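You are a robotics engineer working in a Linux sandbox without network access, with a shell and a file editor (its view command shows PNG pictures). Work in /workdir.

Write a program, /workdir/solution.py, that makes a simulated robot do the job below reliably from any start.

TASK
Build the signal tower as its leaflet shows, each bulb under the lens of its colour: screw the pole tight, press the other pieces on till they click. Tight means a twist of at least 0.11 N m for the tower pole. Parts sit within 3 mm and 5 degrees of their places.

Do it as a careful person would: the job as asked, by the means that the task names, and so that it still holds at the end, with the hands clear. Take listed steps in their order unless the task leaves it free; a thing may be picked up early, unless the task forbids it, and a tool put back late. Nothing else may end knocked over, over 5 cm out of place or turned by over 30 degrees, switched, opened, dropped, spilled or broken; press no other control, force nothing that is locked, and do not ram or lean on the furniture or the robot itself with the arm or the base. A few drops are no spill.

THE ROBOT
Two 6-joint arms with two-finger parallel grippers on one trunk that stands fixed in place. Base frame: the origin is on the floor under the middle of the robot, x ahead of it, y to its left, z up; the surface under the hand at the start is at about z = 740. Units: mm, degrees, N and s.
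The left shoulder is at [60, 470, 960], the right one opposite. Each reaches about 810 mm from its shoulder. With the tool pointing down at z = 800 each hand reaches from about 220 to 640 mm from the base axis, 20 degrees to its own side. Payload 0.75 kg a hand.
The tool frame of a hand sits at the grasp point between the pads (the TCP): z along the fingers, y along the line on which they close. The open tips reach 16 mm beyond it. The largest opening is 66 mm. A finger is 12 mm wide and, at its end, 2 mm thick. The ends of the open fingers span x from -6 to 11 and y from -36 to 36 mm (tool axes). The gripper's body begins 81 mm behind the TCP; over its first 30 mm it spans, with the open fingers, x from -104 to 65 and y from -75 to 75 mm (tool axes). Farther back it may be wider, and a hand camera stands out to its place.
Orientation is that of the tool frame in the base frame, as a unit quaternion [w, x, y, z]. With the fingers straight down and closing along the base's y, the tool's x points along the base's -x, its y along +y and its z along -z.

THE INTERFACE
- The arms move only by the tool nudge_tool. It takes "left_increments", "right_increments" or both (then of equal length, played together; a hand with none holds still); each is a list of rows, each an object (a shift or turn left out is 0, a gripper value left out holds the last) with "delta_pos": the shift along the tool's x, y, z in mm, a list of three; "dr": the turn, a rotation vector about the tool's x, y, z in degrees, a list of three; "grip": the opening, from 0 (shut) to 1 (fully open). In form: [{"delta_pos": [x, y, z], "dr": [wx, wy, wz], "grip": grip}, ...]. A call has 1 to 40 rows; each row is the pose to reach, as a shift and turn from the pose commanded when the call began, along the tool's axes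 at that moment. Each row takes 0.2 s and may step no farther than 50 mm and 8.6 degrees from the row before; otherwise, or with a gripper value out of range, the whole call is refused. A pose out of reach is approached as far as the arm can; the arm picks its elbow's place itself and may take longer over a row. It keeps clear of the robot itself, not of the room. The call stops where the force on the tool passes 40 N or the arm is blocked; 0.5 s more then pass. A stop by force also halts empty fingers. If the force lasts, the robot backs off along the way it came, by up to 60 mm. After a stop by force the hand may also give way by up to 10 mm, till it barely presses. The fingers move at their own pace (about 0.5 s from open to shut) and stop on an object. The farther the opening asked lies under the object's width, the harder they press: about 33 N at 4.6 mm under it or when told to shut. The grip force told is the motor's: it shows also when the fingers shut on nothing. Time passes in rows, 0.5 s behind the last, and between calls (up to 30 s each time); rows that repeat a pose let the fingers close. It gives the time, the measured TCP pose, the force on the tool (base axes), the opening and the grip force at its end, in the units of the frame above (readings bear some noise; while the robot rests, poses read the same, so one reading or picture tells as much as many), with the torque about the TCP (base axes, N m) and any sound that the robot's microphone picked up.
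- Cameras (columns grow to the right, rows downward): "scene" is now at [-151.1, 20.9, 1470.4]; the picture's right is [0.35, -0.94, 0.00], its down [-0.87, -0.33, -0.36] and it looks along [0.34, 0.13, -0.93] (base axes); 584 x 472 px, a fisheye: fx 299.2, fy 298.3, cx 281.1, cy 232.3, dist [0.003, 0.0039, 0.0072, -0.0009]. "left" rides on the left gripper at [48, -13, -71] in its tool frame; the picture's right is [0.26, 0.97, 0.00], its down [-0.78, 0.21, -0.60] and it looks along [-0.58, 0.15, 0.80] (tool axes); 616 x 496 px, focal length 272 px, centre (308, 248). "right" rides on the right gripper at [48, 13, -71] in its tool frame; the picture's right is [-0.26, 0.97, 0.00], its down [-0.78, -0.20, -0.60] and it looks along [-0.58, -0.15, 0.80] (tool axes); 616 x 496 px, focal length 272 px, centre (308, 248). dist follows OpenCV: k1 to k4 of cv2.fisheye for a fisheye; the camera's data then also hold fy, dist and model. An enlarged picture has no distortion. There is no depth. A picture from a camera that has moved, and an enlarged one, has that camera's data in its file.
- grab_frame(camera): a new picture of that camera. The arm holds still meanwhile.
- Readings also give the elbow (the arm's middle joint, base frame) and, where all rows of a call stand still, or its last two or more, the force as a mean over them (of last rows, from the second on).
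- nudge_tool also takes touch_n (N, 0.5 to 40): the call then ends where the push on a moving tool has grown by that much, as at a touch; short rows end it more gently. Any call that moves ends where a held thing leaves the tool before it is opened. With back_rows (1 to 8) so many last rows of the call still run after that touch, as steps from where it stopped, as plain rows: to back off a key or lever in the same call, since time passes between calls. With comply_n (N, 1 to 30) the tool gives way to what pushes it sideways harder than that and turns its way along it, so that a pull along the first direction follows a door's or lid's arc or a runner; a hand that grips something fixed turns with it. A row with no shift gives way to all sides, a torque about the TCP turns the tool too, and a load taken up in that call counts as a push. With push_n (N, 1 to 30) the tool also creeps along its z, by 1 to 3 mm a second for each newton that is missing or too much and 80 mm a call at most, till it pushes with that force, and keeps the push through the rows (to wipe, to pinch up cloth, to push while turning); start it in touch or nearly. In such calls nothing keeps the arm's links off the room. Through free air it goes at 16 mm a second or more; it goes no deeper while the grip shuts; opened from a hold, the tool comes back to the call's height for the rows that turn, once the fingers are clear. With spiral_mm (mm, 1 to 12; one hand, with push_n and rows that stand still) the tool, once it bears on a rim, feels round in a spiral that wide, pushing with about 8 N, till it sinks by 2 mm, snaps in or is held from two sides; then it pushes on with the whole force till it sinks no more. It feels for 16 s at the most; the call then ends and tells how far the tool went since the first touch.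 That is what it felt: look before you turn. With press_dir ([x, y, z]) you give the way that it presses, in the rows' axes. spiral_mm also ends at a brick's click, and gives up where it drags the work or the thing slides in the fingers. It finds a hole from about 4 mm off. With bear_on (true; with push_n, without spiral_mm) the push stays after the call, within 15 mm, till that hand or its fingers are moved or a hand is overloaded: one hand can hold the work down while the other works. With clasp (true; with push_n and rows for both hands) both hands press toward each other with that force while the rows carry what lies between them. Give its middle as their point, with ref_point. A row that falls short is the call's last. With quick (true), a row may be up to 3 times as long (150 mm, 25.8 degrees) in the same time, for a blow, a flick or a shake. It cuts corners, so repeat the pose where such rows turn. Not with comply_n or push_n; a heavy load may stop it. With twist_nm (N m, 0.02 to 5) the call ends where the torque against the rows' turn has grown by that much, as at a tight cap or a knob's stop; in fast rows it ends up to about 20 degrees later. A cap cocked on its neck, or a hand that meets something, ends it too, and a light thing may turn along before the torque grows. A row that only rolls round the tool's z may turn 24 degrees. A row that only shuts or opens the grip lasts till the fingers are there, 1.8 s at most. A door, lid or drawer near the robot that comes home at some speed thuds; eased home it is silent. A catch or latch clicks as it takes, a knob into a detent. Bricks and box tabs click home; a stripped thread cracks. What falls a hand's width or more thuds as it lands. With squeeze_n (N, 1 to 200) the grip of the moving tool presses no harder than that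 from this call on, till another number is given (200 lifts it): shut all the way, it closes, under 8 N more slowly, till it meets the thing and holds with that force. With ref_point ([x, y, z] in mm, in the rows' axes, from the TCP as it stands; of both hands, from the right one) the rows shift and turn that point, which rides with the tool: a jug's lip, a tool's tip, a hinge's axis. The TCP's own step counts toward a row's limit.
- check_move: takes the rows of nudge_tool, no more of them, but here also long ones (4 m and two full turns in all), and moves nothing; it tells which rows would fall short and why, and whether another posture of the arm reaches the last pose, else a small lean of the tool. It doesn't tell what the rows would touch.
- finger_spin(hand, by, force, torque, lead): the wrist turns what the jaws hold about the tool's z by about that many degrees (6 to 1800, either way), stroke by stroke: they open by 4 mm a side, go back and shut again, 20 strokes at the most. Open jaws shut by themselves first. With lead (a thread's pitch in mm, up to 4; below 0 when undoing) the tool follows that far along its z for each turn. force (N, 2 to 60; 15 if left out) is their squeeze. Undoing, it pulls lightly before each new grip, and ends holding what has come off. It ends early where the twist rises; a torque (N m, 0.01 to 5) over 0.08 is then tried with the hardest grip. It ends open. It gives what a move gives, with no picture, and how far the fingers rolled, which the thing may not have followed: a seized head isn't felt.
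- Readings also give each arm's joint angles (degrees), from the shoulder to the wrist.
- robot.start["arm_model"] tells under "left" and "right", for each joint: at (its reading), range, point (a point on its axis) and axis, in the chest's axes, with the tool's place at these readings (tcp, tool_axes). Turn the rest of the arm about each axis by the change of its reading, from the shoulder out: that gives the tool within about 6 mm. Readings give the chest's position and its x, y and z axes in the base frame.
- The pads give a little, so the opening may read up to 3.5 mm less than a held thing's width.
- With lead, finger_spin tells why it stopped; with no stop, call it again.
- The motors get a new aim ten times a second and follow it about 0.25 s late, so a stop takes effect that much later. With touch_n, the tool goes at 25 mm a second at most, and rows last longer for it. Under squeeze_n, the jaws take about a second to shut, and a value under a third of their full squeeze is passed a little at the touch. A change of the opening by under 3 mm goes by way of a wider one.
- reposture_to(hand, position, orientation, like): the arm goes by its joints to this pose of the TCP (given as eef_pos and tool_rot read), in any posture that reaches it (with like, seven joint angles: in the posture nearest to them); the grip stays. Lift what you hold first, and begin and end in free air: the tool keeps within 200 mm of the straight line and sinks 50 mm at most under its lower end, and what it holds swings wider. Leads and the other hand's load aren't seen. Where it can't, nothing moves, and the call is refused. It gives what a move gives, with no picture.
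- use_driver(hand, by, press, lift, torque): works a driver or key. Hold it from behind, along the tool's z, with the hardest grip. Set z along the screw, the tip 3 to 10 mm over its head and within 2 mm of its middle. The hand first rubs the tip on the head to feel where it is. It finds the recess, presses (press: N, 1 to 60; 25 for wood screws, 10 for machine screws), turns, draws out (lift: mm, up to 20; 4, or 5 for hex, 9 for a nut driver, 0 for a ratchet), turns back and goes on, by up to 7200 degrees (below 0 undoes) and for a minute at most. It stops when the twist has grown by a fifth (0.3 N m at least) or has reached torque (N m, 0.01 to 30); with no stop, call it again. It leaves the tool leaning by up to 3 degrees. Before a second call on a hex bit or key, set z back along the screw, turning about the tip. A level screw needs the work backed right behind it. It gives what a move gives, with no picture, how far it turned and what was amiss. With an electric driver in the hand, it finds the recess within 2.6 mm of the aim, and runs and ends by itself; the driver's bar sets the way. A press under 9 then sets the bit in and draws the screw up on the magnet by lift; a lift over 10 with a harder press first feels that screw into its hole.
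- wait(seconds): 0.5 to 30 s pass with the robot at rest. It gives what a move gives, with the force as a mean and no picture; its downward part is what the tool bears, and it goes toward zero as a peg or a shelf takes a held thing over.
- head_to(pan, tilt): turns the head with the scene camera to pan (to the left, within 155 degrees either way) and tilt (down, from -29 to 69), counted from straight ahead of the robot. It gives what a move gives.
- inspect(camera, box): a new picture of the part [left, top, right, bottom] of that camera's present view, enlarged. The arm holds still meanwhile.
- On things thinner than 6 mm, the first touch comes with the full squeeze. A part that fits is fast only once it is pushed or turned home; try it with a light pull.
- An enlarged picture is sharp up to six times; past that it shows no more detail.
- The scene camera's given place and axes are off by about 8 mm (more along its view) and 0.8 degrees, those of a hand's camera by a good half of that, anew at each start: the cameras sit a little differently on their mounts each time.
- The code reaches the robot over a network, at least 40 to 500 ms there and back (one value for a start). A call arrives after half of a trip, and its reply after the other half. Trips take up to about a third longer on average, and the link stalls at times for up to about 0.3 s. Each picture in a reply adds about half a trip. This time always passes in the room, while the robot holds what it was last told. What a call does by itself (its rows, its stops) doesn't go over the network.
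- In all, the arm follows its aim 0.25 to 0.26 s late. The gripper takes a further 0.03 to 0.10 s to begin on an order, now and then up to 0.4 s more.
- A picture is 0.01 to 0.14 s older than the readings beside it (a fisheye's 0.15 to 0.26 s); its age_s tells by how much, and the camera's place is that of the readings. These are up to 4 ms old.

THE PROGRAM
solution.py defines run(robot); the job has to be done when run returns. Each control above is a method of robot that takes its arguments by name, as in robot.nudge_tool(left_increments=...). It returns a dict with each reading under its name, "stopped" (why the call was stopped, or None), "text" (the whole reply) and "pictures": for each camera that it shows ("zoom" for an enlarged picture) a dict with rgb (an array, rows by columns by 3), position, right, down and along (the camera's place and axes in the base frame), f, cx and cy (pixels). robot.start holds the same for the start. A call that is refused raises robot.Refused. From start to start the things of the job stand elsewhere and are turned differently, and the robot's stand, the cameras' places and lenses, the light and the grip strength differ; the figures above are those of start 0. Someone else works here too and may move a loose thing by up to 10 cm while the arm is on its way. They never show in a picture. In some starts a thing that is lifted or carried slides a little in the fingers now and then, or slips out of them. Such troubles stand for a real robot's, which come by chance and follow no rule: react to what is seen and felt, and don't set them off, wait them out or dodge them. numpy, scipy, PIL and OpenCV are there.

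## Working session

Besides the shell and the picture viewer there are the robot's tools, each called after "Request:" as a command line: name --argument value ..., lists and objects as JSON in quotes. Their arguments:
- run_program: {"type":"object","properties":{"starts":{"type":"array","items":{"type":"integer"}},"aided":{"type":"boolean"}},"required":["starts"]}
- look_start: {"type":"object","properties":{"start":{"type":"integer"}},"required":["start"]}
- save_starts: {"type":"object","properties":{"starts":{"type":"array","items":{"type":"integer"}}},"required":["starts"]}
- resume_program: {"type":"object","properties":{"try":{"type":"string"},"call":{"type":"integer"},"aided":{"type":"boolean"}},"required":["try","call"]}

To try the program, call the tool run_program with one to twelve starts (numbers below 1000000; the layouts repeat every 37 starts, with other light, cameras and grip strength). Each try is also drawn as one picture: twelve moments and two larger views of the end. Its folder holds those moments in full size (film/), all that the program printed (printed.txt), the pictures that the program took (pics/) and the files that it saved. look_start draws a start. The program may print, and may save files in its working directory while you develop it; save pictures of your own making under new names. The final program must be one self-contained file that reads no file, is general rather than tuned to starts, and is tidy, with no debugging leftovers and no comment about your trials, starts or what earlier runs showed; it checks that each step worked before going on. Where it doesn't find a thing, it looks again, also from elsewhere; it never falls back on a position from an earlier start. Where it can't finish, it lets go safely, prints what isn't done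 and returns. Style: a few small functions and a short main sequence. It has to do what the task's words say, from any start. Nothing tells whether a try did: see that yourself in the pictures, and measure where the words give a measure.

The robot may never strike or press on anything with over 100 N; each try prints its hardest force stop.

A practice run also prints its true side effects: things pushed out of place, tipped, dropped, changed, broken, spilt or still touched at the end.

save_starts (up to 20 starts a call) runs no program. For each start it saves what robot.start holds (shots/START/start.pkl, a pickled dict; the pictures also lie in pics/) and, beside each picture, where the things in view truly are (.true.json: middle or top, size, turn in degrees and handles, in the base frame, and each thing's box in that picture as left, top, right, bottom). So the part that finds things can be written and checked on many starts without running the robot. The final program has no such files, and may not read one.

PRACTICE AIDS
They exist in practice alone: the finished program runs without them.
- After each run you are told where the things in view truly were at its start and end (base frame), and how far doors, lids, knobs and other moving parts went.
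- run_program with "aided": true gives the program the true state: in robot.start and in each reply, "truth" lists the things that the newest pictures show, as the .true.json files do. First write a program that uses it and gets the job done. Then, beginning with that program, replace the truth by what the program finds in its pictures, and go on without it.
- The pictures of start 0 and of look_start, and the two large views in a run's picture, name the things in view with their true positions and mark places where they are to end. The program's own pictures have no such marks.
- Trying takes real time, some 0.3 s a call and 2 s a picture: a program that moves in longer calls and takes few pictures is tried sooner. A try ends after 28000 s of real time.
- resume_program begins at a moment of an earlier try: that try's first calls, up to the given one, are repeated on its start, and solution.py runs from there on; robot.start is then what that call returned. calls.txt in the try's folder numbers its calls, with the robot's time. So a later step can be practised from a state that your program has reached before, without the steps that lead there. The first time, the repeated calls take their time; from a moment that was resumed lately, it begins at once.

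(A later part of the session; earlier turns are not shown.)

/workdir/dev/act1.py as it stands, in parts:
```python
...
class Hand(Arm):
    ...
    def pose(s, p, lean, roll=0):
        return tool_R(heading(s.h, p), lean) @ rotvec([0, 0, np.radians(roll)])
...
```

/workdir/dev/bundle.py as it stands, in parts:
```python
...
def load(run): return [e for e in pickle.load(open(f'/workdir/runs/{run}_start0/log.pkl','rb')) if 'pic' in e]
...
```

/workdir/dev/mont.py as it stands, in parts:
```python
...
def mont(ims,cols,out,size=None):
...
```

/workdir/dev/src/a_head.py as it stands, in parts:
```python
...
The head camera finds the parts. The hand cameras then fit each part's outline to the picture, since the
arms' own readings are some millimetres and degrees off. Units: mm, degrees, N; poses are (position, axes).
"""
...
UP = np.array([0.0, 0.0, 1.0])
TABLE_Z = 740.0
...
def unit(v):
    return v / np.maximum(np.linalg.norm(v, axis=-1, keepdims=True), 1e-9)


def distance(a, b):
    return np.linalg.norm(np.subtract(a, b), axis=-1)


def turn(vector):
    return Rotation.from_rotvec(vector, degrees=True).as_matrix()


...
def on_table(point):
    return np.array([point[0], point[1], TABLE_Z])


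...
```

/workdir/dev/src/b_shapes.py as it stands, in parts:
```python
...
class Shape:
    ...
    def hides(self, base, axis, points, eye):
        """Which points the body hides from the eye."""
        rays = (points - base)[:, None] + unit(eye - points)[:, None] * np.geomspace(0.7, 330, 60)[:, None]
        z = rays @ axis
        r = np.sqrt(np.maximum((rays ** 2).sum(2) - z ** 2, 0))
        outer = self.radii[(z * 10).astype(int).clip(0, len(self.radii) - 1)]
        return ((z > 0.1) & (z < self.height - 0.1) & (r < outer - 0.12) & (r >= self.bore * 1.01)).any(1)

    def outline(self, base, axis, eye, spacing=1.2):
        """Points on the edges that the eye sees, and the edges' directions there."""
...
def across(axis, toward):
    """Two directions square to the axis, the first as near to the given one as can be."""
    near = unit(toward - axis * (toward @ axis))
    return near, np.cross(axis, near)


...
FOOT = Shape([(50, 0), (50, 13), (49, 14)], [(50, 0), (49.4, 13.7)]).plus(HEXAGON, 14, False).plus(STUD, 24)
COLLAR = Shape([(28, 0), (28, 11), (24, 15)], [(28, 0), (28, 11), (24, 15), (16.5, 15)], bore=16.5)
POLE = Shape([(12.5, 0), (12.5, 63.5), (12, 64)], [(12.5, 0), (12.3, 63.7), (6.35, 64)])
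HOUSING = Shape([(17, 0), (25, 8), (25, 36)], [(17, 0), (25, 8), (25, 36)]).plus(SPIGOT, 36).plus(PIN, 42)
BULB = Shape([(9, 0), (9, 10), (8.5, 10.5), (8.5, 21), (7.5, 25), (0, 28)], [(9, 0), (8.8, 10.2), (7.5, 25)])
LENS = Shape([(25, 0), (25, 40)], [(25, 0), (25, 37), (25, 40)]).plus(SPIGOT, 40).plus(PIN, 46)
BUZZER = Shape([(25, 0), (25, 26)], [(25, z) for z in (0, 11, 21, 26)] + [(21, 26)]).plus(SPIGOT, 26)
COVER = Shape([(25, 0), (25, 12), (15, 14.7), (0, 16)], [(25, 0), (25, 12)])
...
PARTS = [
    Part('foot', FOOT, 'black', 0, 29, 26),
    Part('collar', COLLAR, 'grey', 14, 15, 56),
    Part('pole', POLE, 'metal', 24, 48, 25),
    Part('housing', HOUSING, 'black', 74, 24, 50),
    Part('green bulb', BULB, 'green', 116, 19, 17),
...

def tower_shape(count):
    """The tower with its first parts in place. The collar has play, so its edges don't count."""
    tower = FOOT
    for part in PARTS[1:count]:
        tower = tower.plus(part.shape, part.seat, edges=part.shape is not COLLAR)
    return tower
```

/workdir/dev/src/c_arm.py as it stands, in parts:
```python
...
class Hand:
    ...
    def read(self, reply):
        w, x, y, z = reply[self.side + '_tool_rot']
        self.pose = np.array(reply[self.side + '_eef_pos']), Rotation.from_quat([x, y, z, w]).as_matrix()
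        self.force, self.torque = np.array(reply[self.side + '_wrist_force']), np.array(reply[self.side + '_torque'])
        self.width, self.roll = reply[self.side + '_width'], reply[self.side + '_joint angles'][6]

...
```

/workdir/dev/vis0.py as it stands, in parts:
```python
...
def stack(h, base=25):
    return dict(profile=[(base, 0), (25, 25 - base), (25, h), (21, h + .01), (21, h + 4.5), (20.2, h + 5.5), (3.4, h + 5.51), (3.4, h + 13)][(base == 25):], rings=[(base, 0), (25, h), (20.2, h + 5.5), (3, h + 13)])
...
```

View /workdir/pics/a.png

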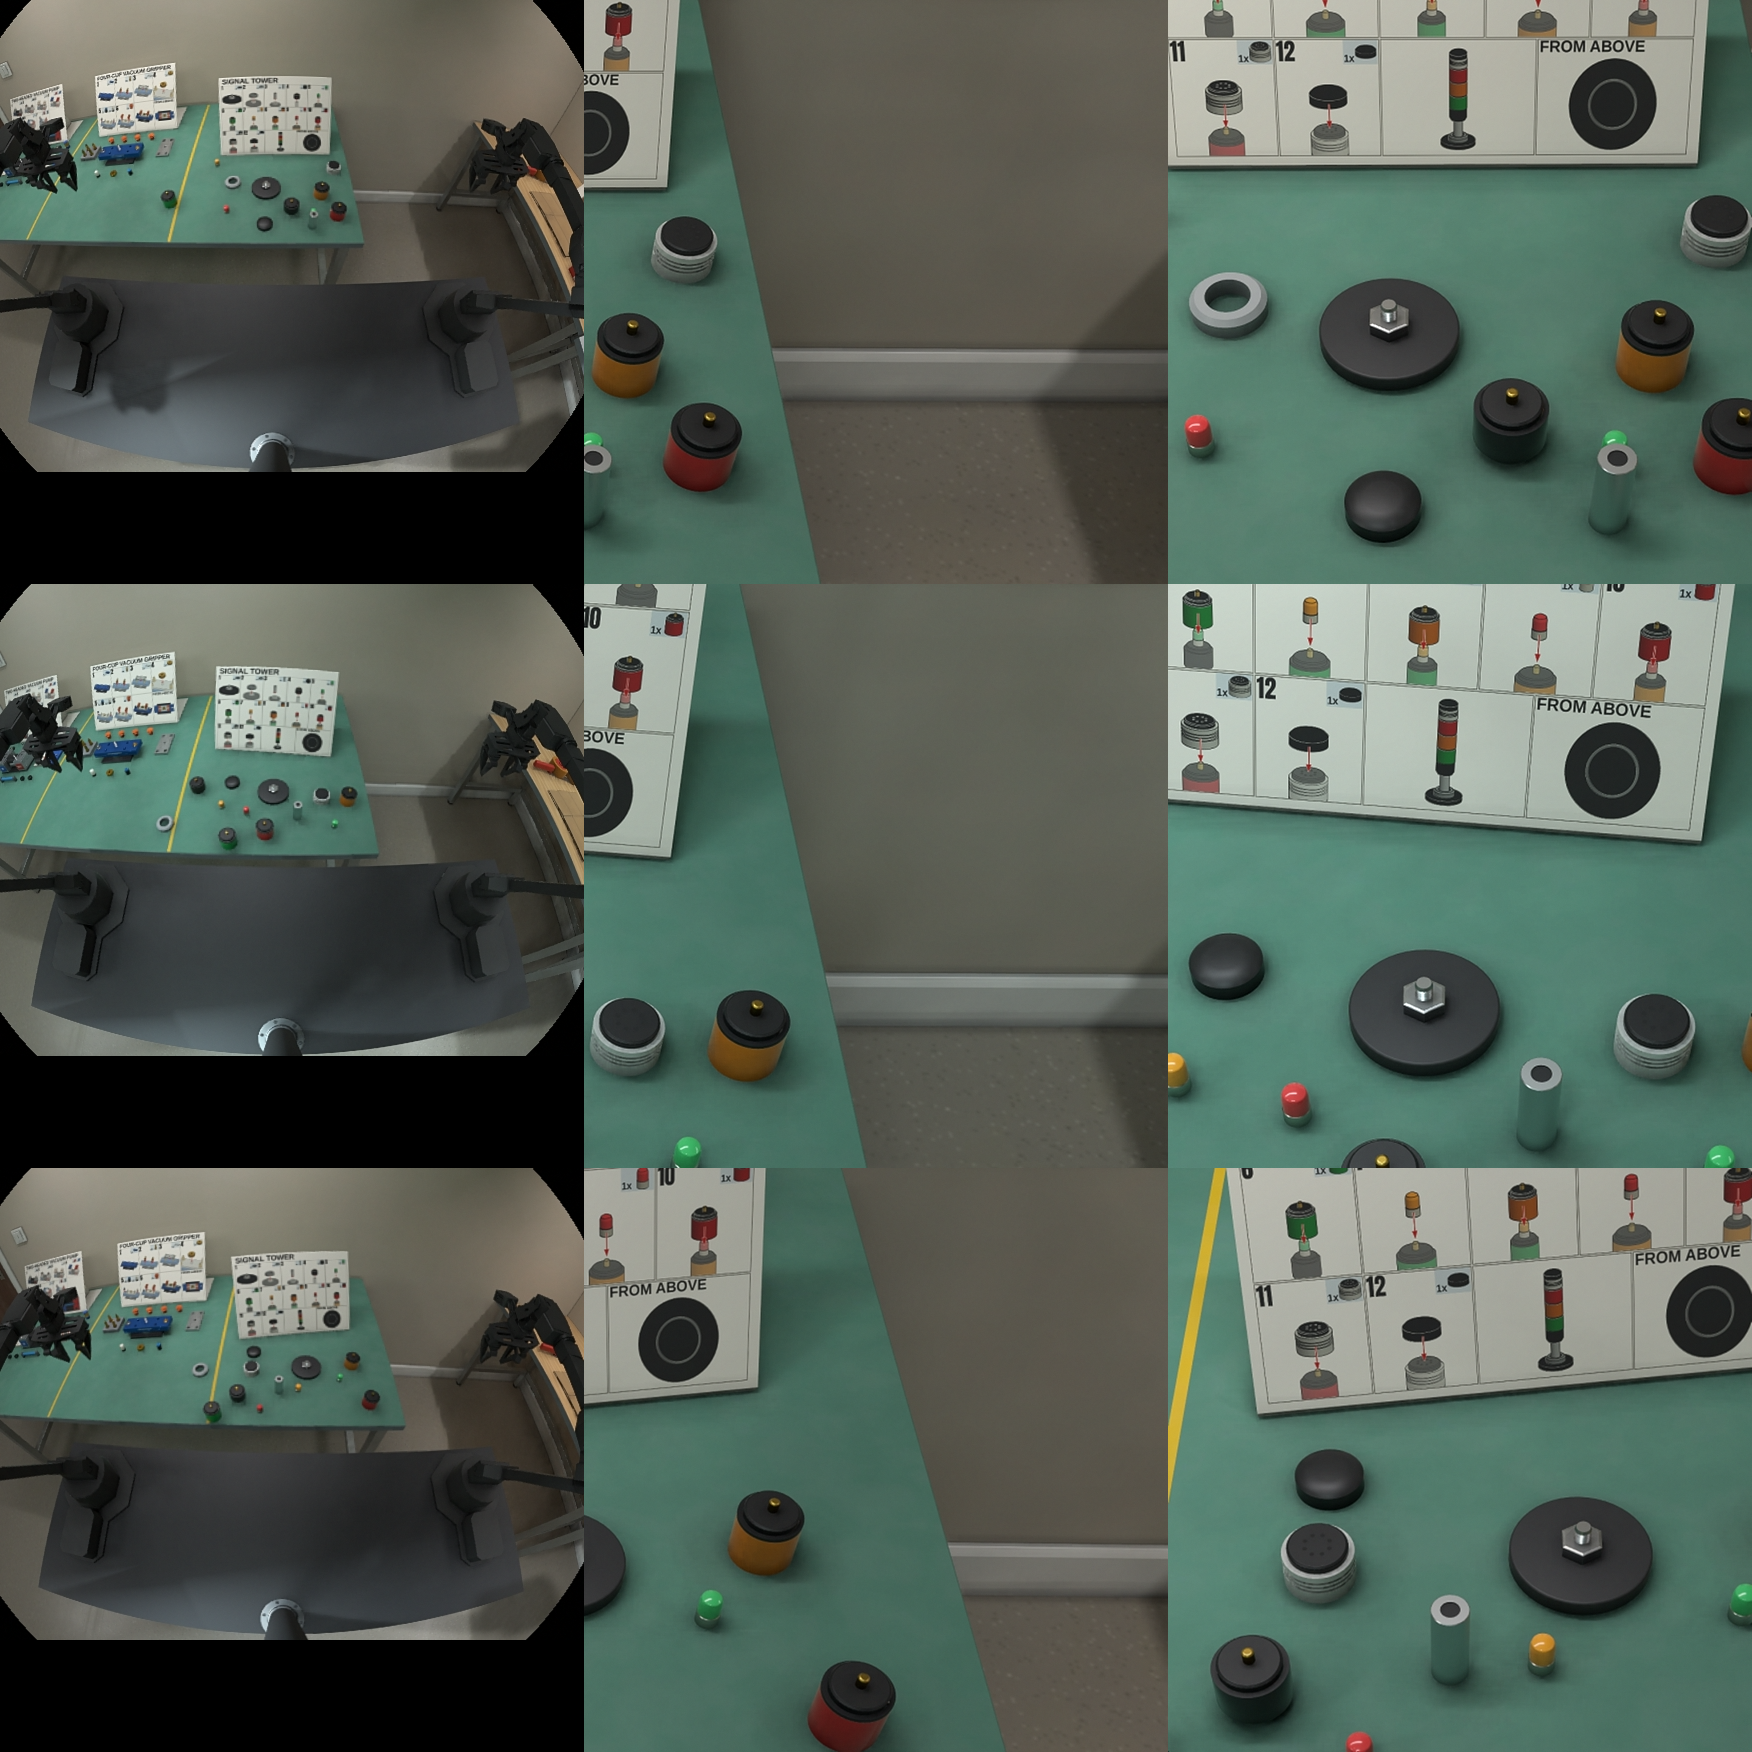

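```bash
cd /workdir/dev/src && cat > d_view.py <<'E'
# ---------------------------------------------------------------- fitting outlines to pictures

Fit = namedtuple('Fit', 'base axis score')


class View:
    """A picture with its camera's place. covers are tests that tell which points something nearer hides."""

    def __init__(self, picture, camera=None, covers=()):
        self.eye, self.axes = camera or camera_of(picture)
        self.f, self.centre, self.covers = picture['f'], np.array([picture['cx'], picture['cy']]), list(covers)
        self.rgb = cv2.GaussianBlur(picture['rgb'].astype(np.float32), (0, 0), 0.9)
        level = 8 * np.sqrt(cv2.GaussianBlur(self.rgb.mean(2), (0, 0), 3) / 100 + 0.1)[..., None]
        self.slopes = cv2.Sobel(self.rgb, -1, 1, 0) / level, cv2.Sobel(self.rgb, -1, 0, 1) / level

    def pixels(self, points):
        local = (points - self.eye) @ self.axes
        return self.centre + self.f * local[..., :2] / np.maximum(local[..., 2:], 1.0)

    def scale(self, point):
        """Pixels to a millimetre at this point."""
        return self.f / max((point - self.eye) @ self.axes[:, 2], 30)

    def frames(self, points):
        pixels = self.pixels(points)
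        return np.all((pixels > 3) & (pixels < np.array(self.rgb.shape[1::-1]) - 4), axis=-1)

    def uncovered(self, points):
        return ~np.any([np.zeros(len(points), bool)] + [cover(points, self.eye) for cover in self.covers], axis=0)

    def normals(self, points, tangents):
        along = unit(self.pixels(points + tangents) - self.pixels(points - tangents))
        return along[:, ::-1] * [-1, 1]

    def edges(self, points, normals, reach):
        """How many pixels along its normal each point lies from the likeliest edge, and that edge's clearness."""
        steps = np.arange(-np.ceil(2.5 * reach + 1), np.ceil(2.5 * reach + 1) + 0.1, 0.5)
        spots = self.pixels(points)[:, None] + normals[:, None] * steps[:, None]
        strength = contrast(*(sample(slope, spots) for slope in self.slopes), *normals.T[:, :, None, None])
        before, here, after = strength[:, :-2], strength[:, 1:-1], strength[:, 2:]
        clearness = np.where((here >= before) & (here > after), here / (here + 4), 0)
        best = np.arange(len(points)), np.argmax(clearness * np.exp(-0.5 * (steps[1:-1] / reach) ** 2), axis=1)
        peak = (before - after)[best] / np.minimum((before - 2 * here + after)[best], -1e-6)
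        return steps[1:-1][best[1]] + 0.25 * peak.clip(-1, 1), clearness[best]

    def pose_step(self, points, tangents, pivot, reach, stiffness, pull):
        """The shift and the turn about the pivot that bring the points onto edges, held back by a prior."""
        normals = self.normals(points, tangents)
        offsets, clearness = self.edges(points, normals, reach)
        moves = [*np.eye(3)[:, None], *(np.radians(np.cross(axis, points - pivot)) for axis in np.eye(3))]
        jacobian = np.column_stack([((self.pixels(points + 0.01 * move) - self.pixels(points)) * normals).sum(1) * 100
                                    for move in moves])
        step = np.zeros(6)
        for _ in range(4):
            weights = 0.15 * clearness / (1 + ((offsets - jacobian @ step) / (0.7 * reach)) ** 2) ** 2 / reach ** 2
            step = np.linalg.solve(jacobian.T @ (jacobian * weights[:, None]) + np.diag(stiffness),
                                   jacobian.T @ (weights * offsets) + stiffness * pull)
        return step[:3], step[3:], np.sum(clearness * np.exp(-0.5 * (offsets / reach) ** 2))

    def edge_maps(self, cell):
        """Coarse maps of how edge-like each place is, for eight directions."""
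        maps = []
        for angle in np.arange(8) * np.pi / 8:
            strength = contrast(*self.slopes, np.float32(np.cos(angle)), np.float32(np.sin(angle)))
            spread = cv2.dilate(strength / (strength + 4), np.ones((cell // 2 * 2 + 1,) * 2))
            maps.append(cv2.GaussianBlur(spread, (0, 0), 0.6 * cell)[::cell, ::cell])
        return np.array(maps)


def camera_of(picture):
    axes = np.column_stack([picture['right'], picture['down'], picture['along']])
    return np.array(picture['position'], float), Rotation.from_matrix(axes).as_matrix()


def sample(image, spots):
    return cv2.remap(image, spots.astype(np.float32), None, cv2.INTER_LINEAR, borderMode=cv2.BORDER_REPLICATE)


def contrast(slope_x, slope_y, normal_x, normal_y):
    """How much more the colour changes along the normal than across it."""
    return np.maximum(np.linalg.norm(slope_x * normal_x + slope_y * normal_y, axis=2)
                      - np.linalg.norm(slope_y * normal_x - slope_x * normal_y, axis=2), 0)


def pivot_height(shape):
    return max(shape.height / 2, shape.height - 40)


def refine(view, shape, base, axis, shift=10.0, tilt=4.0, prior=None):
    """Fits a shape that is within about 2 mm. shift and tilt tell how far it may be from the prior pose."""
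    height, (base0, axis0) = pivot_height(shape), prior or (base, axis)
    pivot, score = base + height * axis, 0.0
    for reach in (1.6, 1.2, 0.8, 0.6, 0.4, 0.25, 0.25):
        points, tangents = shape.outline(pivot - height * axis, axis, view.eye)
        seen = view.frames(points) & view.uncovered(points)
        if seen.sum() < 10:
            return Fit(base0, axis0, 0.0)
        pull = np.r_[base0 + height * axis0 - pivot, np.degrees(np.cross(axis, axis0))]
        move, spin, support = view.pose_step(points[seen], tangents[seen], pivot, max(1.0, reach * view.scale(pivot)),
                                             np.repeat([shift, tilt], 3) ** -2.0, pull)
        pivot, axis, score = pivot + move, turn(spin) @ axis, support / max(seen.sum(), 0.3 * len(points))
    return Fit(pivot - height * axis, axis, score)


def locate(view, shape, base, axis, spread, tilt=3.0):
    """Searches the picture for a shape up to spread away from where it is expected, and fits it."""
    height = pivot_height(shape)
    pivot = base + height * axis
    cell = max(1, round(view.scale(pivot)))
    span = int(spread * view.scale(pivot) / cell) + 1
    maps = np.pad(view.edge_maps(cell), ((0, 0), (2 * span,) * 2, (2 * span,) * 2), constant_values=0.1)
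    depths = 0.04 * distance(pivot, view.eye) * np.arange(-4, 5)
    near, side = across(axis, view.eye - base)
    tilts = [turn(0.8 * tilt * (np.cos(a) * near + np.sin(a) * side)) @ axis for a in np.arange(6) * np.pi / 3]
    guesses = []
    for lean in [axis] + (tilts if shape.height * np.radians(tilt) > 3.5 else []):
        for depth in depths[np.abs(depths) < 0.7 * spread + 2]:
            middle = pivot + depth * unit(pivot - view.eye)
            points, tangents = shape.outline(middle - height * lean, lean, view.eye, 2.0)
            seen = view.uncovered(points)
            directions = np.round(np.arctan2(*view.normals(points, tangents).T[::-1]) * 8 / np.pi).astype(int) % 8
            corners = np.round(view.pixels(points) / cell).astype(int) + span
            total, size = np.zeros((2 * span + 1,) * 2, np.float32), 2 * span + 1
            for (u, v), direction in zip(corners[seen], directions[seen]):
                if 0 <= u <= maps.shape[2] - size and 0 <= v <= maps.shape[1] - size:
                    total += maps[direction, v:v + size, u:u + size] - 0.1
            for v, u in np.argwhere(total == cv2.dilate(total, np.ones((5, 5)))):
                moved = middle + view.axes[:, :2] @ [u - span, v - span] * cell / view.scale(middle)
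                guesses.append((total[v, u] / max(seen.sum(), 1), moved, lean))
    starts = []
    for _, middle, lean in sorted(guesses, key=lambda guess: -guess[0]):
        if len(starts) < 5 and all(distance(middle, other) > 3 for other, _ in starts):
            starts.append((middle, lean))
    return max((refine(view, shape, middle - height * lean, lean, 10.0, tilt, (middle - height * axis, axis))
                for middle, lean in starts), key=lambda fit: fit.score)


E
cat > ../load.py <<'E'
import pickle,sys,glob,os,time
for f in sorted(glob.glob('/workdir/dev/src/*.py')): exec(compile(open(f).read(),f,'exec'))
sys.path.insert(0,'/workdir/dev'); from mont import mont
np.set_printoptions(suppress=True,precision=1,linewidth=220)
TN={'foot':'tower foot','collar':'foot collar','pole':'tower pole','housing':'terminal housing','buzzer':'tower buzzer','cover':'top cover'}
def truth_of(n):
    T=pickle.load(open(f'/workdir/shots/{n%37}/T.pkl','rb'))
    return {p.name:on_table(T[TN.get(p.name,p.name)]['centre']) for p in PARTS if TN.get(p.name,p.name) in T}
def draw(view, items, scale=1, gamma=0.7):
    im = (255 * (view.rgb[..., ::-1] / 255.) ** gamma).astype(np.uint8)
    im = cv2.resize(im, None, fx=scale, fy=scale, interpolation=cv2.INTER_CUBIC)
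    for P, col in items:
        for u, v in (view.pixels(P) + 0.5) * scale - 0.5:
            if abs(u) < 5000 and abs(v) < 5000: cv2.circle(im, (int(u * 16), int(v * 16)), 10, col, -1, cv2.LINE_AA, 4)
    return im
E
cd /workdir && cat > dev/col.py <<'E'
exec(open('/workdir/dev/load.py').read())
Z={'foot':[(35,14)],'collar':[(20,15),(28,6)],'pole':[(9.5,64),(12.5,35)],'housing':[(25,22),(12,42)],'bulb':[(8.5,17),(4,26.5),(9,5)],'lens':[(25,20),(12,46)],'buzzer':[(25,6),(25,23.5),(12,32)],'cover':[(25,6),(15,14.7)]}
C={}; 
for f in sorted(glob.glob('runs/019_*/survey.pkl')):
    n=int(f.split('start')[1].split('/')[0]); d=pickle.load(open(f,'rb')); T=truth_of(n); V=[View(t) for t in d['tiles']]
    px=np.vstack([v.rgb[::4,::4].reshape(-1,3) for v in V]); tab=np.median(px[(px[:,1]>1.25*px[:,0])&(px[:,1]>px[:,2])],0); line=[]
    for p in PARTS:
        v=min(V,key=lambda v:np.abs(v.pixels(T[p.name]+UP*20)-292).max())
        F=locate(v,p.shape,T[p.name],UP,22,.3); line.append('%.2f'%F.score)
        near,side=across(UP,v.eye-F.base)
        for r,z in Z[p.name.split()[-1]]:
            t=np.radians(np.linspace(-50,50,7))[:,None]; P=F.base+z*UP+r*(np.cos(t)*near+np.sin(t)*side)
            C.setdefault((p.name,r,z),[]).append(np.log((sample(v.rgb,v.pixels(P)[None])[0]+8)/(tab+8)))
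    print(n,tab,' '.join(line),(F.base-T[p.name]))
np.set_printoptions(precision=2)
for k,c in C.items():
    c=np.vstack(c); x=np.c_[c.mean(1),c[:,0]-c[:,1],c[:,2]-c[:,1]]; print(k,np.median(x,0),np.percentile(x,90,0)-np.percentile(x,10,0))
E
time python3 dev/col.py
```

```text
0 [ 89.3 131.  114.3] 0.67 0.69 0.57 0.57 0.50 0.59 0.68 0.61 0.66 0.58 0.64 0.80 [9.7 8.8 4. ]
1 [ 88.8 129.  112.1] 0.67 0.76 0.58 0.60 0.41 0.27 0.32 0.64 0.67 0.63 0.37 0.81 [-0.5 24.6 -3.9]
10 [104.  152.5 131. ] 0.66 0.77 0.63 0.64 0.56 0.65 0.68 0.68 0.61 0.64 0.64 0.83 [ 12.7 -17.1  -3. ]
11 [ 85.1 130.1 114.9] 0.69 0.72 0.53 0.60 0.53 0.63 0.63 0.65 0.62 0.63 0.60 0.83 [-5.9 11.7 -4.8]
2 [ 74.6 116.  101.2] 0.71 0.72 0.68 0.54 0.53 0.64 0.64 0.65 0.62 0.63 0.64 0.77 [ 8.7 -7.3 -8.4]
3 [ 86.7 134.2 118.8] 0.64 0.72 0.61 0.55 0.56 0.62 0.65 0.63 0.64 0.60 0.62 0.82 [  2.7 -12.6 -11.2]
4 [ 89.5 134.5 118.5] 0.71 0.71 0.59 0.61 0.54 0.65 0.64 0.62 0.69 0.64 0.65 0.83 [  1.5  15.3 -11.4]
5 [ 84.5 132.1 116.5] 0.67 0.75 0.64 0.59 0.56 0.66 0.65 0.64 0.66 0.67 0.67 0.84 [ 0.3 -0.2  9.1]
6 [ 89.1 132.9 115.5] 0.71 0.78 0.55 0.63 0.56 0.66 0.68 0.65 0.67 0.66 0.65 0.85 [-2.5 -1.3  3. ]
8 [ 81.1 120.4 100.7] 0.59 0.69 0.54 0.53 0.53 0.62 0.63 0.58 0.63 0.60 0.63 0.79 [ -4.3 -17.9 -15.1]
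9 [ 79.7 117.8 103.5] 0.64 0.75 0.69 0.60 0.54 0.64 0.67 0.65 0.66 0.61 0.62 0.83 [ 2.5 -8.7 -7.6]
('foot', 35, 14) [-0.44  0.36  0.14] [0.16 0.02 0.01]
('collar', 20, 15) [0.4  0.34 0.13] [0.16 0.02 0.01]
('collar', 28, 6) [-0.64  0.19  0.07] [0.38 0.1  0.07]
('pole', 9.5, 64) [0.09 0.35 0.09] [0.53 0.02 0.04]
('pole', 12.5, 35) [-0.42 -0.03  0.  ] [0.19 0.06 0.02]
('housing', 25, 22) [-1.23  0.01  0.01] [0.51 0.07 0.04]
('housing', 12, 42) [-0.58  0.36  0.13] [0.32 0.02 0.01]
('green bulb', 8.5, 17) [-0.57 -0.6  -0.38] [0.35 0.22 0.11]
('green bulb', 4, 26.5) [ 0.01 -0.48 -0.36] [0.45 0.5  0.25]
('green bulb', 9, 5) [-0.68 -0.   -0.06] [0.28 0.05 0.03]
('green lens', 25, 20) [-0.86 -0.75 -0.48] [0.38 0.51 0.24]
('green lens', 12, 46) [-0.53  0.36  0.13] [0.39 0.03 0.02]
('amber bulb', 8.5, 17) [-0.44  0.59 -0.66] [0.28 0.14 0.33]
('amber bulb', 4, 26.5) [ 0.22  0.66 -0.66] [0.63 0.17 0.63]
('amber bulb', 9, 5) [-0.66 -0.01 -0.05] [0.36 0.07 0.04]
('amber lens', 25, 20) [-0.68  0.75 -0.69] [0.29 0.1  0.31]
('amber lens', 12, 46) [-0.89  0.36  0.12] [0.12 0.03 0.02]
('red bulb', 8.5, 17) [-0.57  1.05  0.04] [0.27 0.29 0.05]
('red bulb', 4, 26.5) [0.09 1.18 0.13] [0.45 0.49 0.01]
('red bulb', 9, 5) [-0.62 -0.02 -0.06] [0.18 0.05 0.03]
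('red lens', 25, 20) [-0.86  1.21  0.02] [0.33 0.32 0.04]
('red lens', 12, 46) [-0.86  0.36  0.12] [0.43 0.03 0.02]
('buzzer', 25, 6) [-0.34  0.24  0.06] [0.38 0.07 0.04]
('buzzer', 25, 23.5) [-0.09  0.26  0.06] [0.39 0.06 0.04]
('buzzer', 12, 32) [-0.7   0.36  0.13] [0.41 0.03 0.02]
('cover', 25, 6) [-1.6   0.01  0.02] [0.4  0.1  0.06]
('cover', 15, 14.7) [-0.25  0.36  0.13] [0.45 0.02 0.02]
real	1m11.700s
user	1m10.739s
sys	0m0.536s
```

```bash
cd /workdir && python3 - <<'E'
exec(open('/workdir/dev/load.py').read())
L=[e for e in pickle.load(open('runs/005_start0/log.pkl','rb')) if 'pic' in e]
ims=[]
for i in (5,):
    e=L[i]; V=View(e['pic']); items=[]
    for h,a in e['arms'].items():
        c=np.array([[x,y,z] for x in (-104,65) for y in (-75,75) for z in (-81,-111)],float)
        P=np.vstack([np.linspace(p,q,30) for p in c for q in c if (p!=q).sum()==1]+[np.linspace([0,0,0],[0,0,-200],40)])
        items.append((a['p']+P@a['R'].T,(0,0,255))); print(h,a['p'],a['R'][:,2],e['cam'])
    ims.append(draw(V,items,gamma=.45))
ims.append((255*(cv2.imread('runs/018_start0/film.png')/255.)**.7).astype('uint8')[-520:,:900])
mont(ims,2,'pics/a.png')
E
ls runs/018_start0/film | head -20
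```

```text
left [ 262.6  201.3 1026.5] [ 0.5 -0.7 -0.6] left
right [429.9 -74.2 860.6] [ 0.5  0.5 -0.7] left
00_250s.png
01_279s.png
02_295s.png
03_329s.png
04_347s.png
05_388s.png
06_408s.png
07_456s.png
08_481s.png
09_535s.png
10_565s.png
11_604s.png
```

View /workdir/pics/a.png

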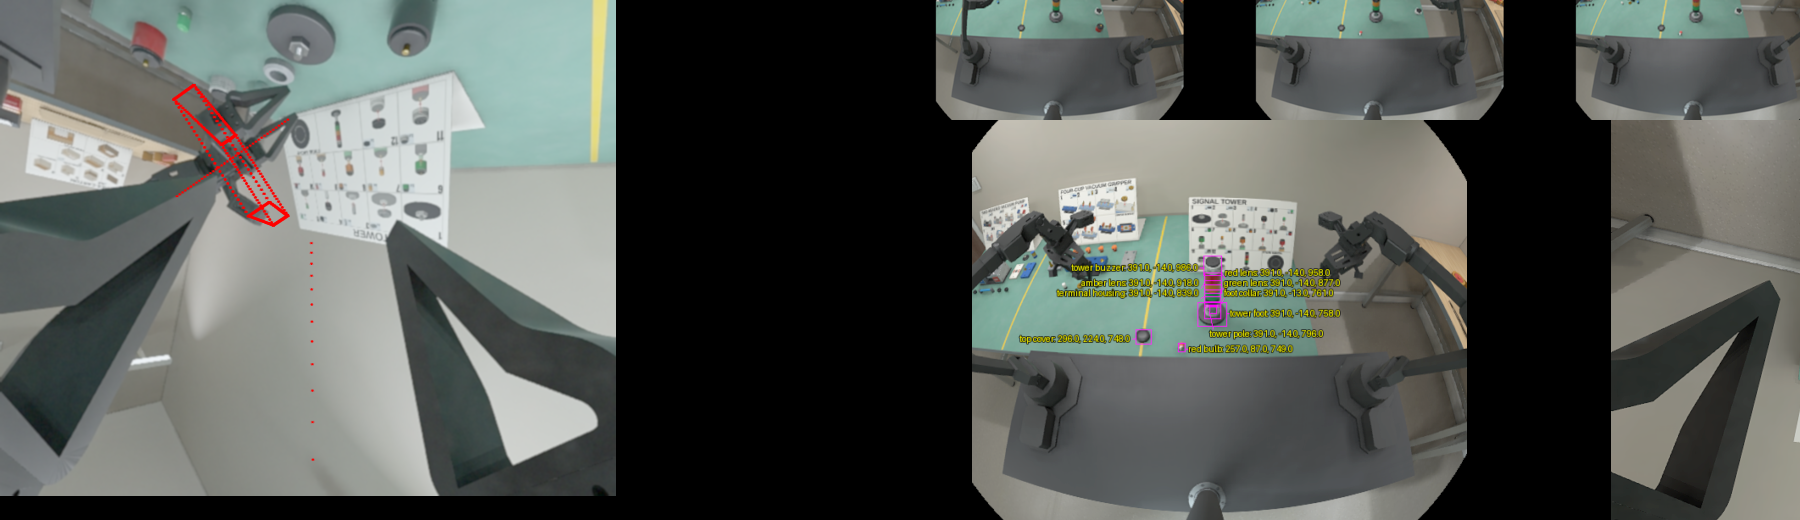

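```bash
cd /workdir/dev/src && python3 - <<'E'
s=open('b_shapes.py').read()
a=s.index('# seat:'); b=s.index('def tower_shape')
s=s[:a]+'''# seat: height of its base in the finished tower; hold: height on it where the pads grip; width: across the pads;
# paint: the colours it shows, each at a radius and a height
Part = namedtuple('Part', 'name shape seat hold width paint')


def tier(colour, seat):
    return [Part(f'{colour} bulb', BULB, seat + 6, 19, 17, [(colour, 8, 17), (colour, 4, 26)]),
            Part(f'{colour} lens', LENS, seat, 27, 50, [(colour, 24, 15), (colour, 24, 30), ('matt', 14, 46)])]


PARTS = [Part('foot', FOOT, 0, 29, 26, [('matt', 44, 14), ('matt', 30, 14), ('light', 2, 36)]),
         Part('collar', COLLAR, 14, 15, 56, [('light', 20, 15), ('light', 25, 14)]),
         Part('pole', POLE, 24, 48, 25, [('light', 9.5, 64), ('matt', 2, 63), ('mirror', 11, 35)]),
         Part('housing', HOUSING, 74, 24, 50, [('gloss', 24, 12), ('gloss', 24, 30), ('matt', 14, 42)]),
         *tier('green', 110), *tier('amber', 150), *tier('red', 190),
         Part('buzzer', BUZZER, 230, 19, 50, [('light', 24, 25), ('light', 24, 6), ('matt', 14, 32)]),
         Part('cover', COVER, 256, 15, 50, [('gloss', 24, 6), ('matt', 20, 13), ('matt', 6, 15)])]


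'''+s[b:]
open('b_shapes.py','w').write(s)
s=open('d_view.py').read()
s=s.replace('''        maps = []
        for angle in np.arange(8) * np.pi / 8:
''','''        maps = self.maps.setdefault(cell, [])
        for angle in np.arange(len(maps), 8) * np.pi / 8:
''').replace('''cv2.Sobel(self.rgb, -1, 0, 1) / level
''','''cv2.Sobel(self.rgb, -1, 0, 1) / level
        self.maps = {}
''')
open('d_view.py','w').write(s)
E
cat > e_find.py <<'E'
# ---------------------------------------------------------------- finding the parts on the table

# Brightness, red less green and blue less green, as logarithms against the table's colour; then their spreads.
PAINTS = {'table': ((-0.1, 0.0, 0.0), (0.4, 0.13, 0.13)), 'mirror': ((-0.42, 0.0, 0.0), (0.25, 0.12, 0.12)),
          'matt': ((-0.6, 0.36, 0.13), (0.4, 0.12, 0.12)), 'gloss': ((-1.4, 0.05, 0.02), (0.45, 0.2, 0.15)),
          'light': ((0.1, 0.3, 0.1), (0.4, 0.13, 0.12)), 'green': ((-0.6, -0.65, -0.42), (0.7, 0.3, 0.2)),
          'amber': ((-0.4, 0.68, -0.68), (0.7, 0.25, 0.35)), 'red': ((-0.5, 1.1, 0.05), (0.7, 0.35, 0.2))}
CELL = 4.0
GRID = np.stack(np.broadcast_arrays(*np.ogrid[200:860:CELL, -520:520:CELL], TABLE_Z), axis=-1)


def mosaic(pictures):
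    """Joins enlarged pictures of one camera into one."""
    f = min(picture['f'] for picture in pictures)
    corners = [(np.array([(0, 0), p['rgb'].shape[1::-1]]) - (p['cx'], p['cy'])) * f / p['f'] for p in pictures]
    low, high = np.min(corners, axis=(0, 1)), np.max(corners, axis=(0, 1))
    rgb = np.zeros((*(high - low).astype(int)[::-1], 3), np.uint8)
    for picture, (corner, _) in zip(pictures, corners):
        placing = np.column_stack([np.eye(2) * f / picture['f'], corner - low])
        cv2.warpAffine(picture['rgb'], placing, rgb.shape[1::-1], rgb, borderMode=cv2.BORDER_TRANSPARENT)
    return {**pictures[0], 'rgb': rgb, 'f': f, 'cx': -low[0], 'cy': -low[1]}


def paint_maps(view):
    """For each paint, how much every pixel looks like it."""
    red, green, blue = np.log(view.rgb + 8).transpose(2, 0, 1)
    colours = np.dstack([(red + green + blue) / 3, red - green, blue - green])
    greenish = (colours[..., 1] < -0.18) & (np.abs(colours[..., 2] + 0.12) < 0.25) & (green > 4)
    colours -= np.median(colours[greenish], axis=0) if greenish.any() else 0
    return {name: np.exp(-0.5 * (((colours - np.float32(mean)) / np.float32(spread)) ** 2).sum(2))
            for name, (mean, spread) in PAINTS.items()}


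def paint_score(view, maps, part, bases, axis=UP):
    """How well the colours fit the part at each of these places, less how far its main colour runs on outside it."""
    toward = view.eye - bases
    near = unit(toward - np.outer(toward @ axis, axis))[:, None]
    side = np.cross(axis, near)

    def likeness(paint, radius, height, angles):
        t = np.radians(angles)[:, None]
        points = bases[:, None] + height * axis + radius * (np.cos(t) * near + np.sin(t) * side)
        return sample(maps[paint], view.pixels(points))

    inside = np.mean([likeness(*spot, [-65, -35, 0, 35, 65]).mean(1) for spot in part.paint], axis=0)
    paint, outer = part.paint[0][0], part.shape.radii.max() + 8
    outside = np.hstack([likeness(paint, outer, part.paint[0][2], [-90, 90]), likeness(paint, outer, 0, [0]),
                         likeness(paint, outer, part.shape.height, [180])])
    return inside - 0.6 * outside.mean(1)


def table_mask(view, maps):
    """Which cells of the grid are table, with what stands on it closed over."""
    bare = (sample(maps['table'], view.pixels(GRID)) > 0.3) & view.frames(GRID)
    bare = np.pad(cv2.morphologyEx(bare.astype(np.uint8), cv2.MORPH_OPEN, np.ones((3, 3))), 40)
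    return cv2.morphologyEx(bare, cv2.MORPH_CLOSE, np.ones((36, 36)))[41:-39, 41:-39] > 0


def find_parts(view, parts):
    """Where those of the parts stand that this view shows clearly, by name."""
    maps = paint_maps(view)
    spots = GRID[table_mask(view, maps)]
    candidates, found = [], {}
    for part in parts if len(spots) else ():
        scores = np.concatenate([paint_score(view, maps, part, some) for some in np.array_split(spots, 4)])
        for _ in range(3):
            spot, colour = spots[scores.argmax()], scores.max()
            scores[distance(spots, spot) < 30] = -1
            if colour > 0.3:
                fit = locate(view, part.shape, spot, UP, 7, 1.0)
                ray = fit.base + pivot_height(part.shape) * fit.axis - view.eye
                place = on_table(view.eye + ray * (TABLE_Z + pivot_height(part.shape) - view.eye[2]) / ray[2])
                candidates += [(colour + 2 * fit.score, part, place)] if fit.score > 0.4 else []
    for _, part, place in sorted(candidates, key=lambda candidate: -candidate[0]):
        if part.name not in found and all(distance(place, other) > 25 for other in found.values()):
            found[part.name] = place
    return found


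E
cd /workdir && cat > dev/det.py <<'E'
exec(open('/workdir/dev/load.py').read())
ims=[]
_loc=locate; rec=[]
def locate(view,shape,base,*a):
    f=_loc(view,shape,base,*a); rec.append((shape,f)); return f
for f in sorted(glob.glob(sys.argv[1]+'*/survey.pkl')):
    n=int(f.split('start')[1].split('/')[0]); d=pickle.load(open(f,'rb')); T=truth_of(n); t0=time.time(); rec.clear()
    V=View(mosaic(d['tiles'])); F=find_parts(V,PARTS); maps=paint_maps(V)
    off=np.median([F[k]-T[k] for k in F if k in T],0); 
    bad={k:(F[k]-T[k]-off)[:2] for k in F if k in T and distance(F[k]-off,T[k])>8}
    wrong=[(round(ft.score,2),[p.name for p in PARTS if p.shape is sh][0][-4:]) for sh,ft in rec if ft.score>.36 and min(distance(ft.base[:2],(T[p.name]+off)[:2]) if p.name in T else 99 for p in PARTS if p.shape is sh)>15]
    print(n,'%.1fs'%(time.time()-t0),off[:2],'missing',[p.name for p in PARTS if p.name not in F],'bad',bad,'col',' '.join('%.2f'%paint_score(V,maps,p,F[p.name][None])[0] for p in PARTS if p.name in F),'wrong',wrong)
    if len(ims)<2:
        M=table_mask(V,maps); edge=M&~(cv2.erode(M.astype('uint8'),np.ones((3,3)))>0)
        ims.append(draw(V,[(GRID[edge],(255,0,255))]+[(p.shape.outline(F[p.name],UP,V.eye)[0],(0,0,255)) for p in PARTS if p.name in F]))
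mont(ims,2,'pics/a.png',900)
E
python3 dev/det.py runs/019
```

```text
0 10.6s [14.2  6.6] missing ['cover'] bad {} col 0.91 0.90 0.79 0.81 0.65 0.63 0.68 0.63 0.69 0.67 0.70 wrong [(np.float64(0.44), 'llar'), (np.float64(0.51), 'lens'), (np.float64(0.48), 'over')]
1 10.2s [-4.  25.3] missing [] bad {} col 0.92 0.80 0.91 0.82 0.11 0.67 0.60 0.74 0.70 0.72 0.69 0.84 wrong [(np.float64(0.46), 'llar')]
10 12.4s [ 11.2 -16.4] missing [] bad {} col 0.76 0.82 0.88 0.69 0.62 0.70 0.74 0.78 0.66 0.74 0.73 0.89 wrong [(np.float64(0.39), 'zzer')]
11 12.0s [-9.7 10.2] missing [] bad {} col 0.92 0.80 0.80 0.76 0.64 0.71 0.69 0.76 0.67 0.79 0.73 0.88 wrong [(np.float64(0.51), 'lens'), (np.float64(0.53), 'lens'), (np.float64(0.59), 'over')]
2 11.7s [ 2.8 -8.3] missing [] bad {} col 0.82 0.79 0.79 0.74 0.63 0.70 0.67 0.76 0.66 0.79 0.78 0.84 wrong [(np.float64(0.39), 'llar'), (np.float64(0.37), 'zzer')]
3 12.3s [ -5.4 -10.8] missing [] bad {} col 0.90 0.79 0.74 0.77 0.60 0.67 0.61 0.76 0.60 0.71 0.76 0.89 wrong [(np.float64(0.4), 'llar'), (np.float64(0.45), 'lens'), (np.float64(0.39), 'zzer')]
4 11.5s [-4.  17.4] missing [] bad {} col 0.91 0.88 0.79 0.68 0.61 0.73 0.72 0.68 0.63 0.78 0.75 0.78 wrong [(np.float64(0.52), 'lens')]
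5 9.8s [6.4 0.6] missing [] bad {} col 0.89 0.77 0.87 0.79 0.67 0.59 0.70 0.73 0.70 0.75 0.75 0.90 wrong [(np.float64(0.47), 'llar'), (np.float64(0.51), 'lens')]
6 10.7s [-0.7 -1.1] missing [] bad {} col 0.90 0.75 0.75 0.59 0.65 0.69 0.58 0.76 0.68 0.79 0.75 0.87 wrong [(np.float64(0.43), 'sing'), (np.float64(0.56), 'lens'), (np.float64(0.5), 'lens'), (np.float64(0.5), 'over')]
8 8.6s [ -7.5 -17.1] missing [] bad {'cover': array([-7.6, -4.9]), 'housing': array([-8.1, -3.4])} col 0.92 0.82 0.75 0.70 0.63 0.70 0.69 0.75 0.66 0.67 0.75 0.88 wrong [(np.float64(0.42), 'llar'), (np.float64(0.45), 'lens'), (np.float64(0.46), 'lens')]
9 9.1s [-5.4 -8. ] missing [] bad {} col 0.92 0.75 0.79 0.73 0.64 0.54 0.66 0.75 0.68 0.74 0.73 0.90 wrong [(np.float64(0.49), 'lens')]
```

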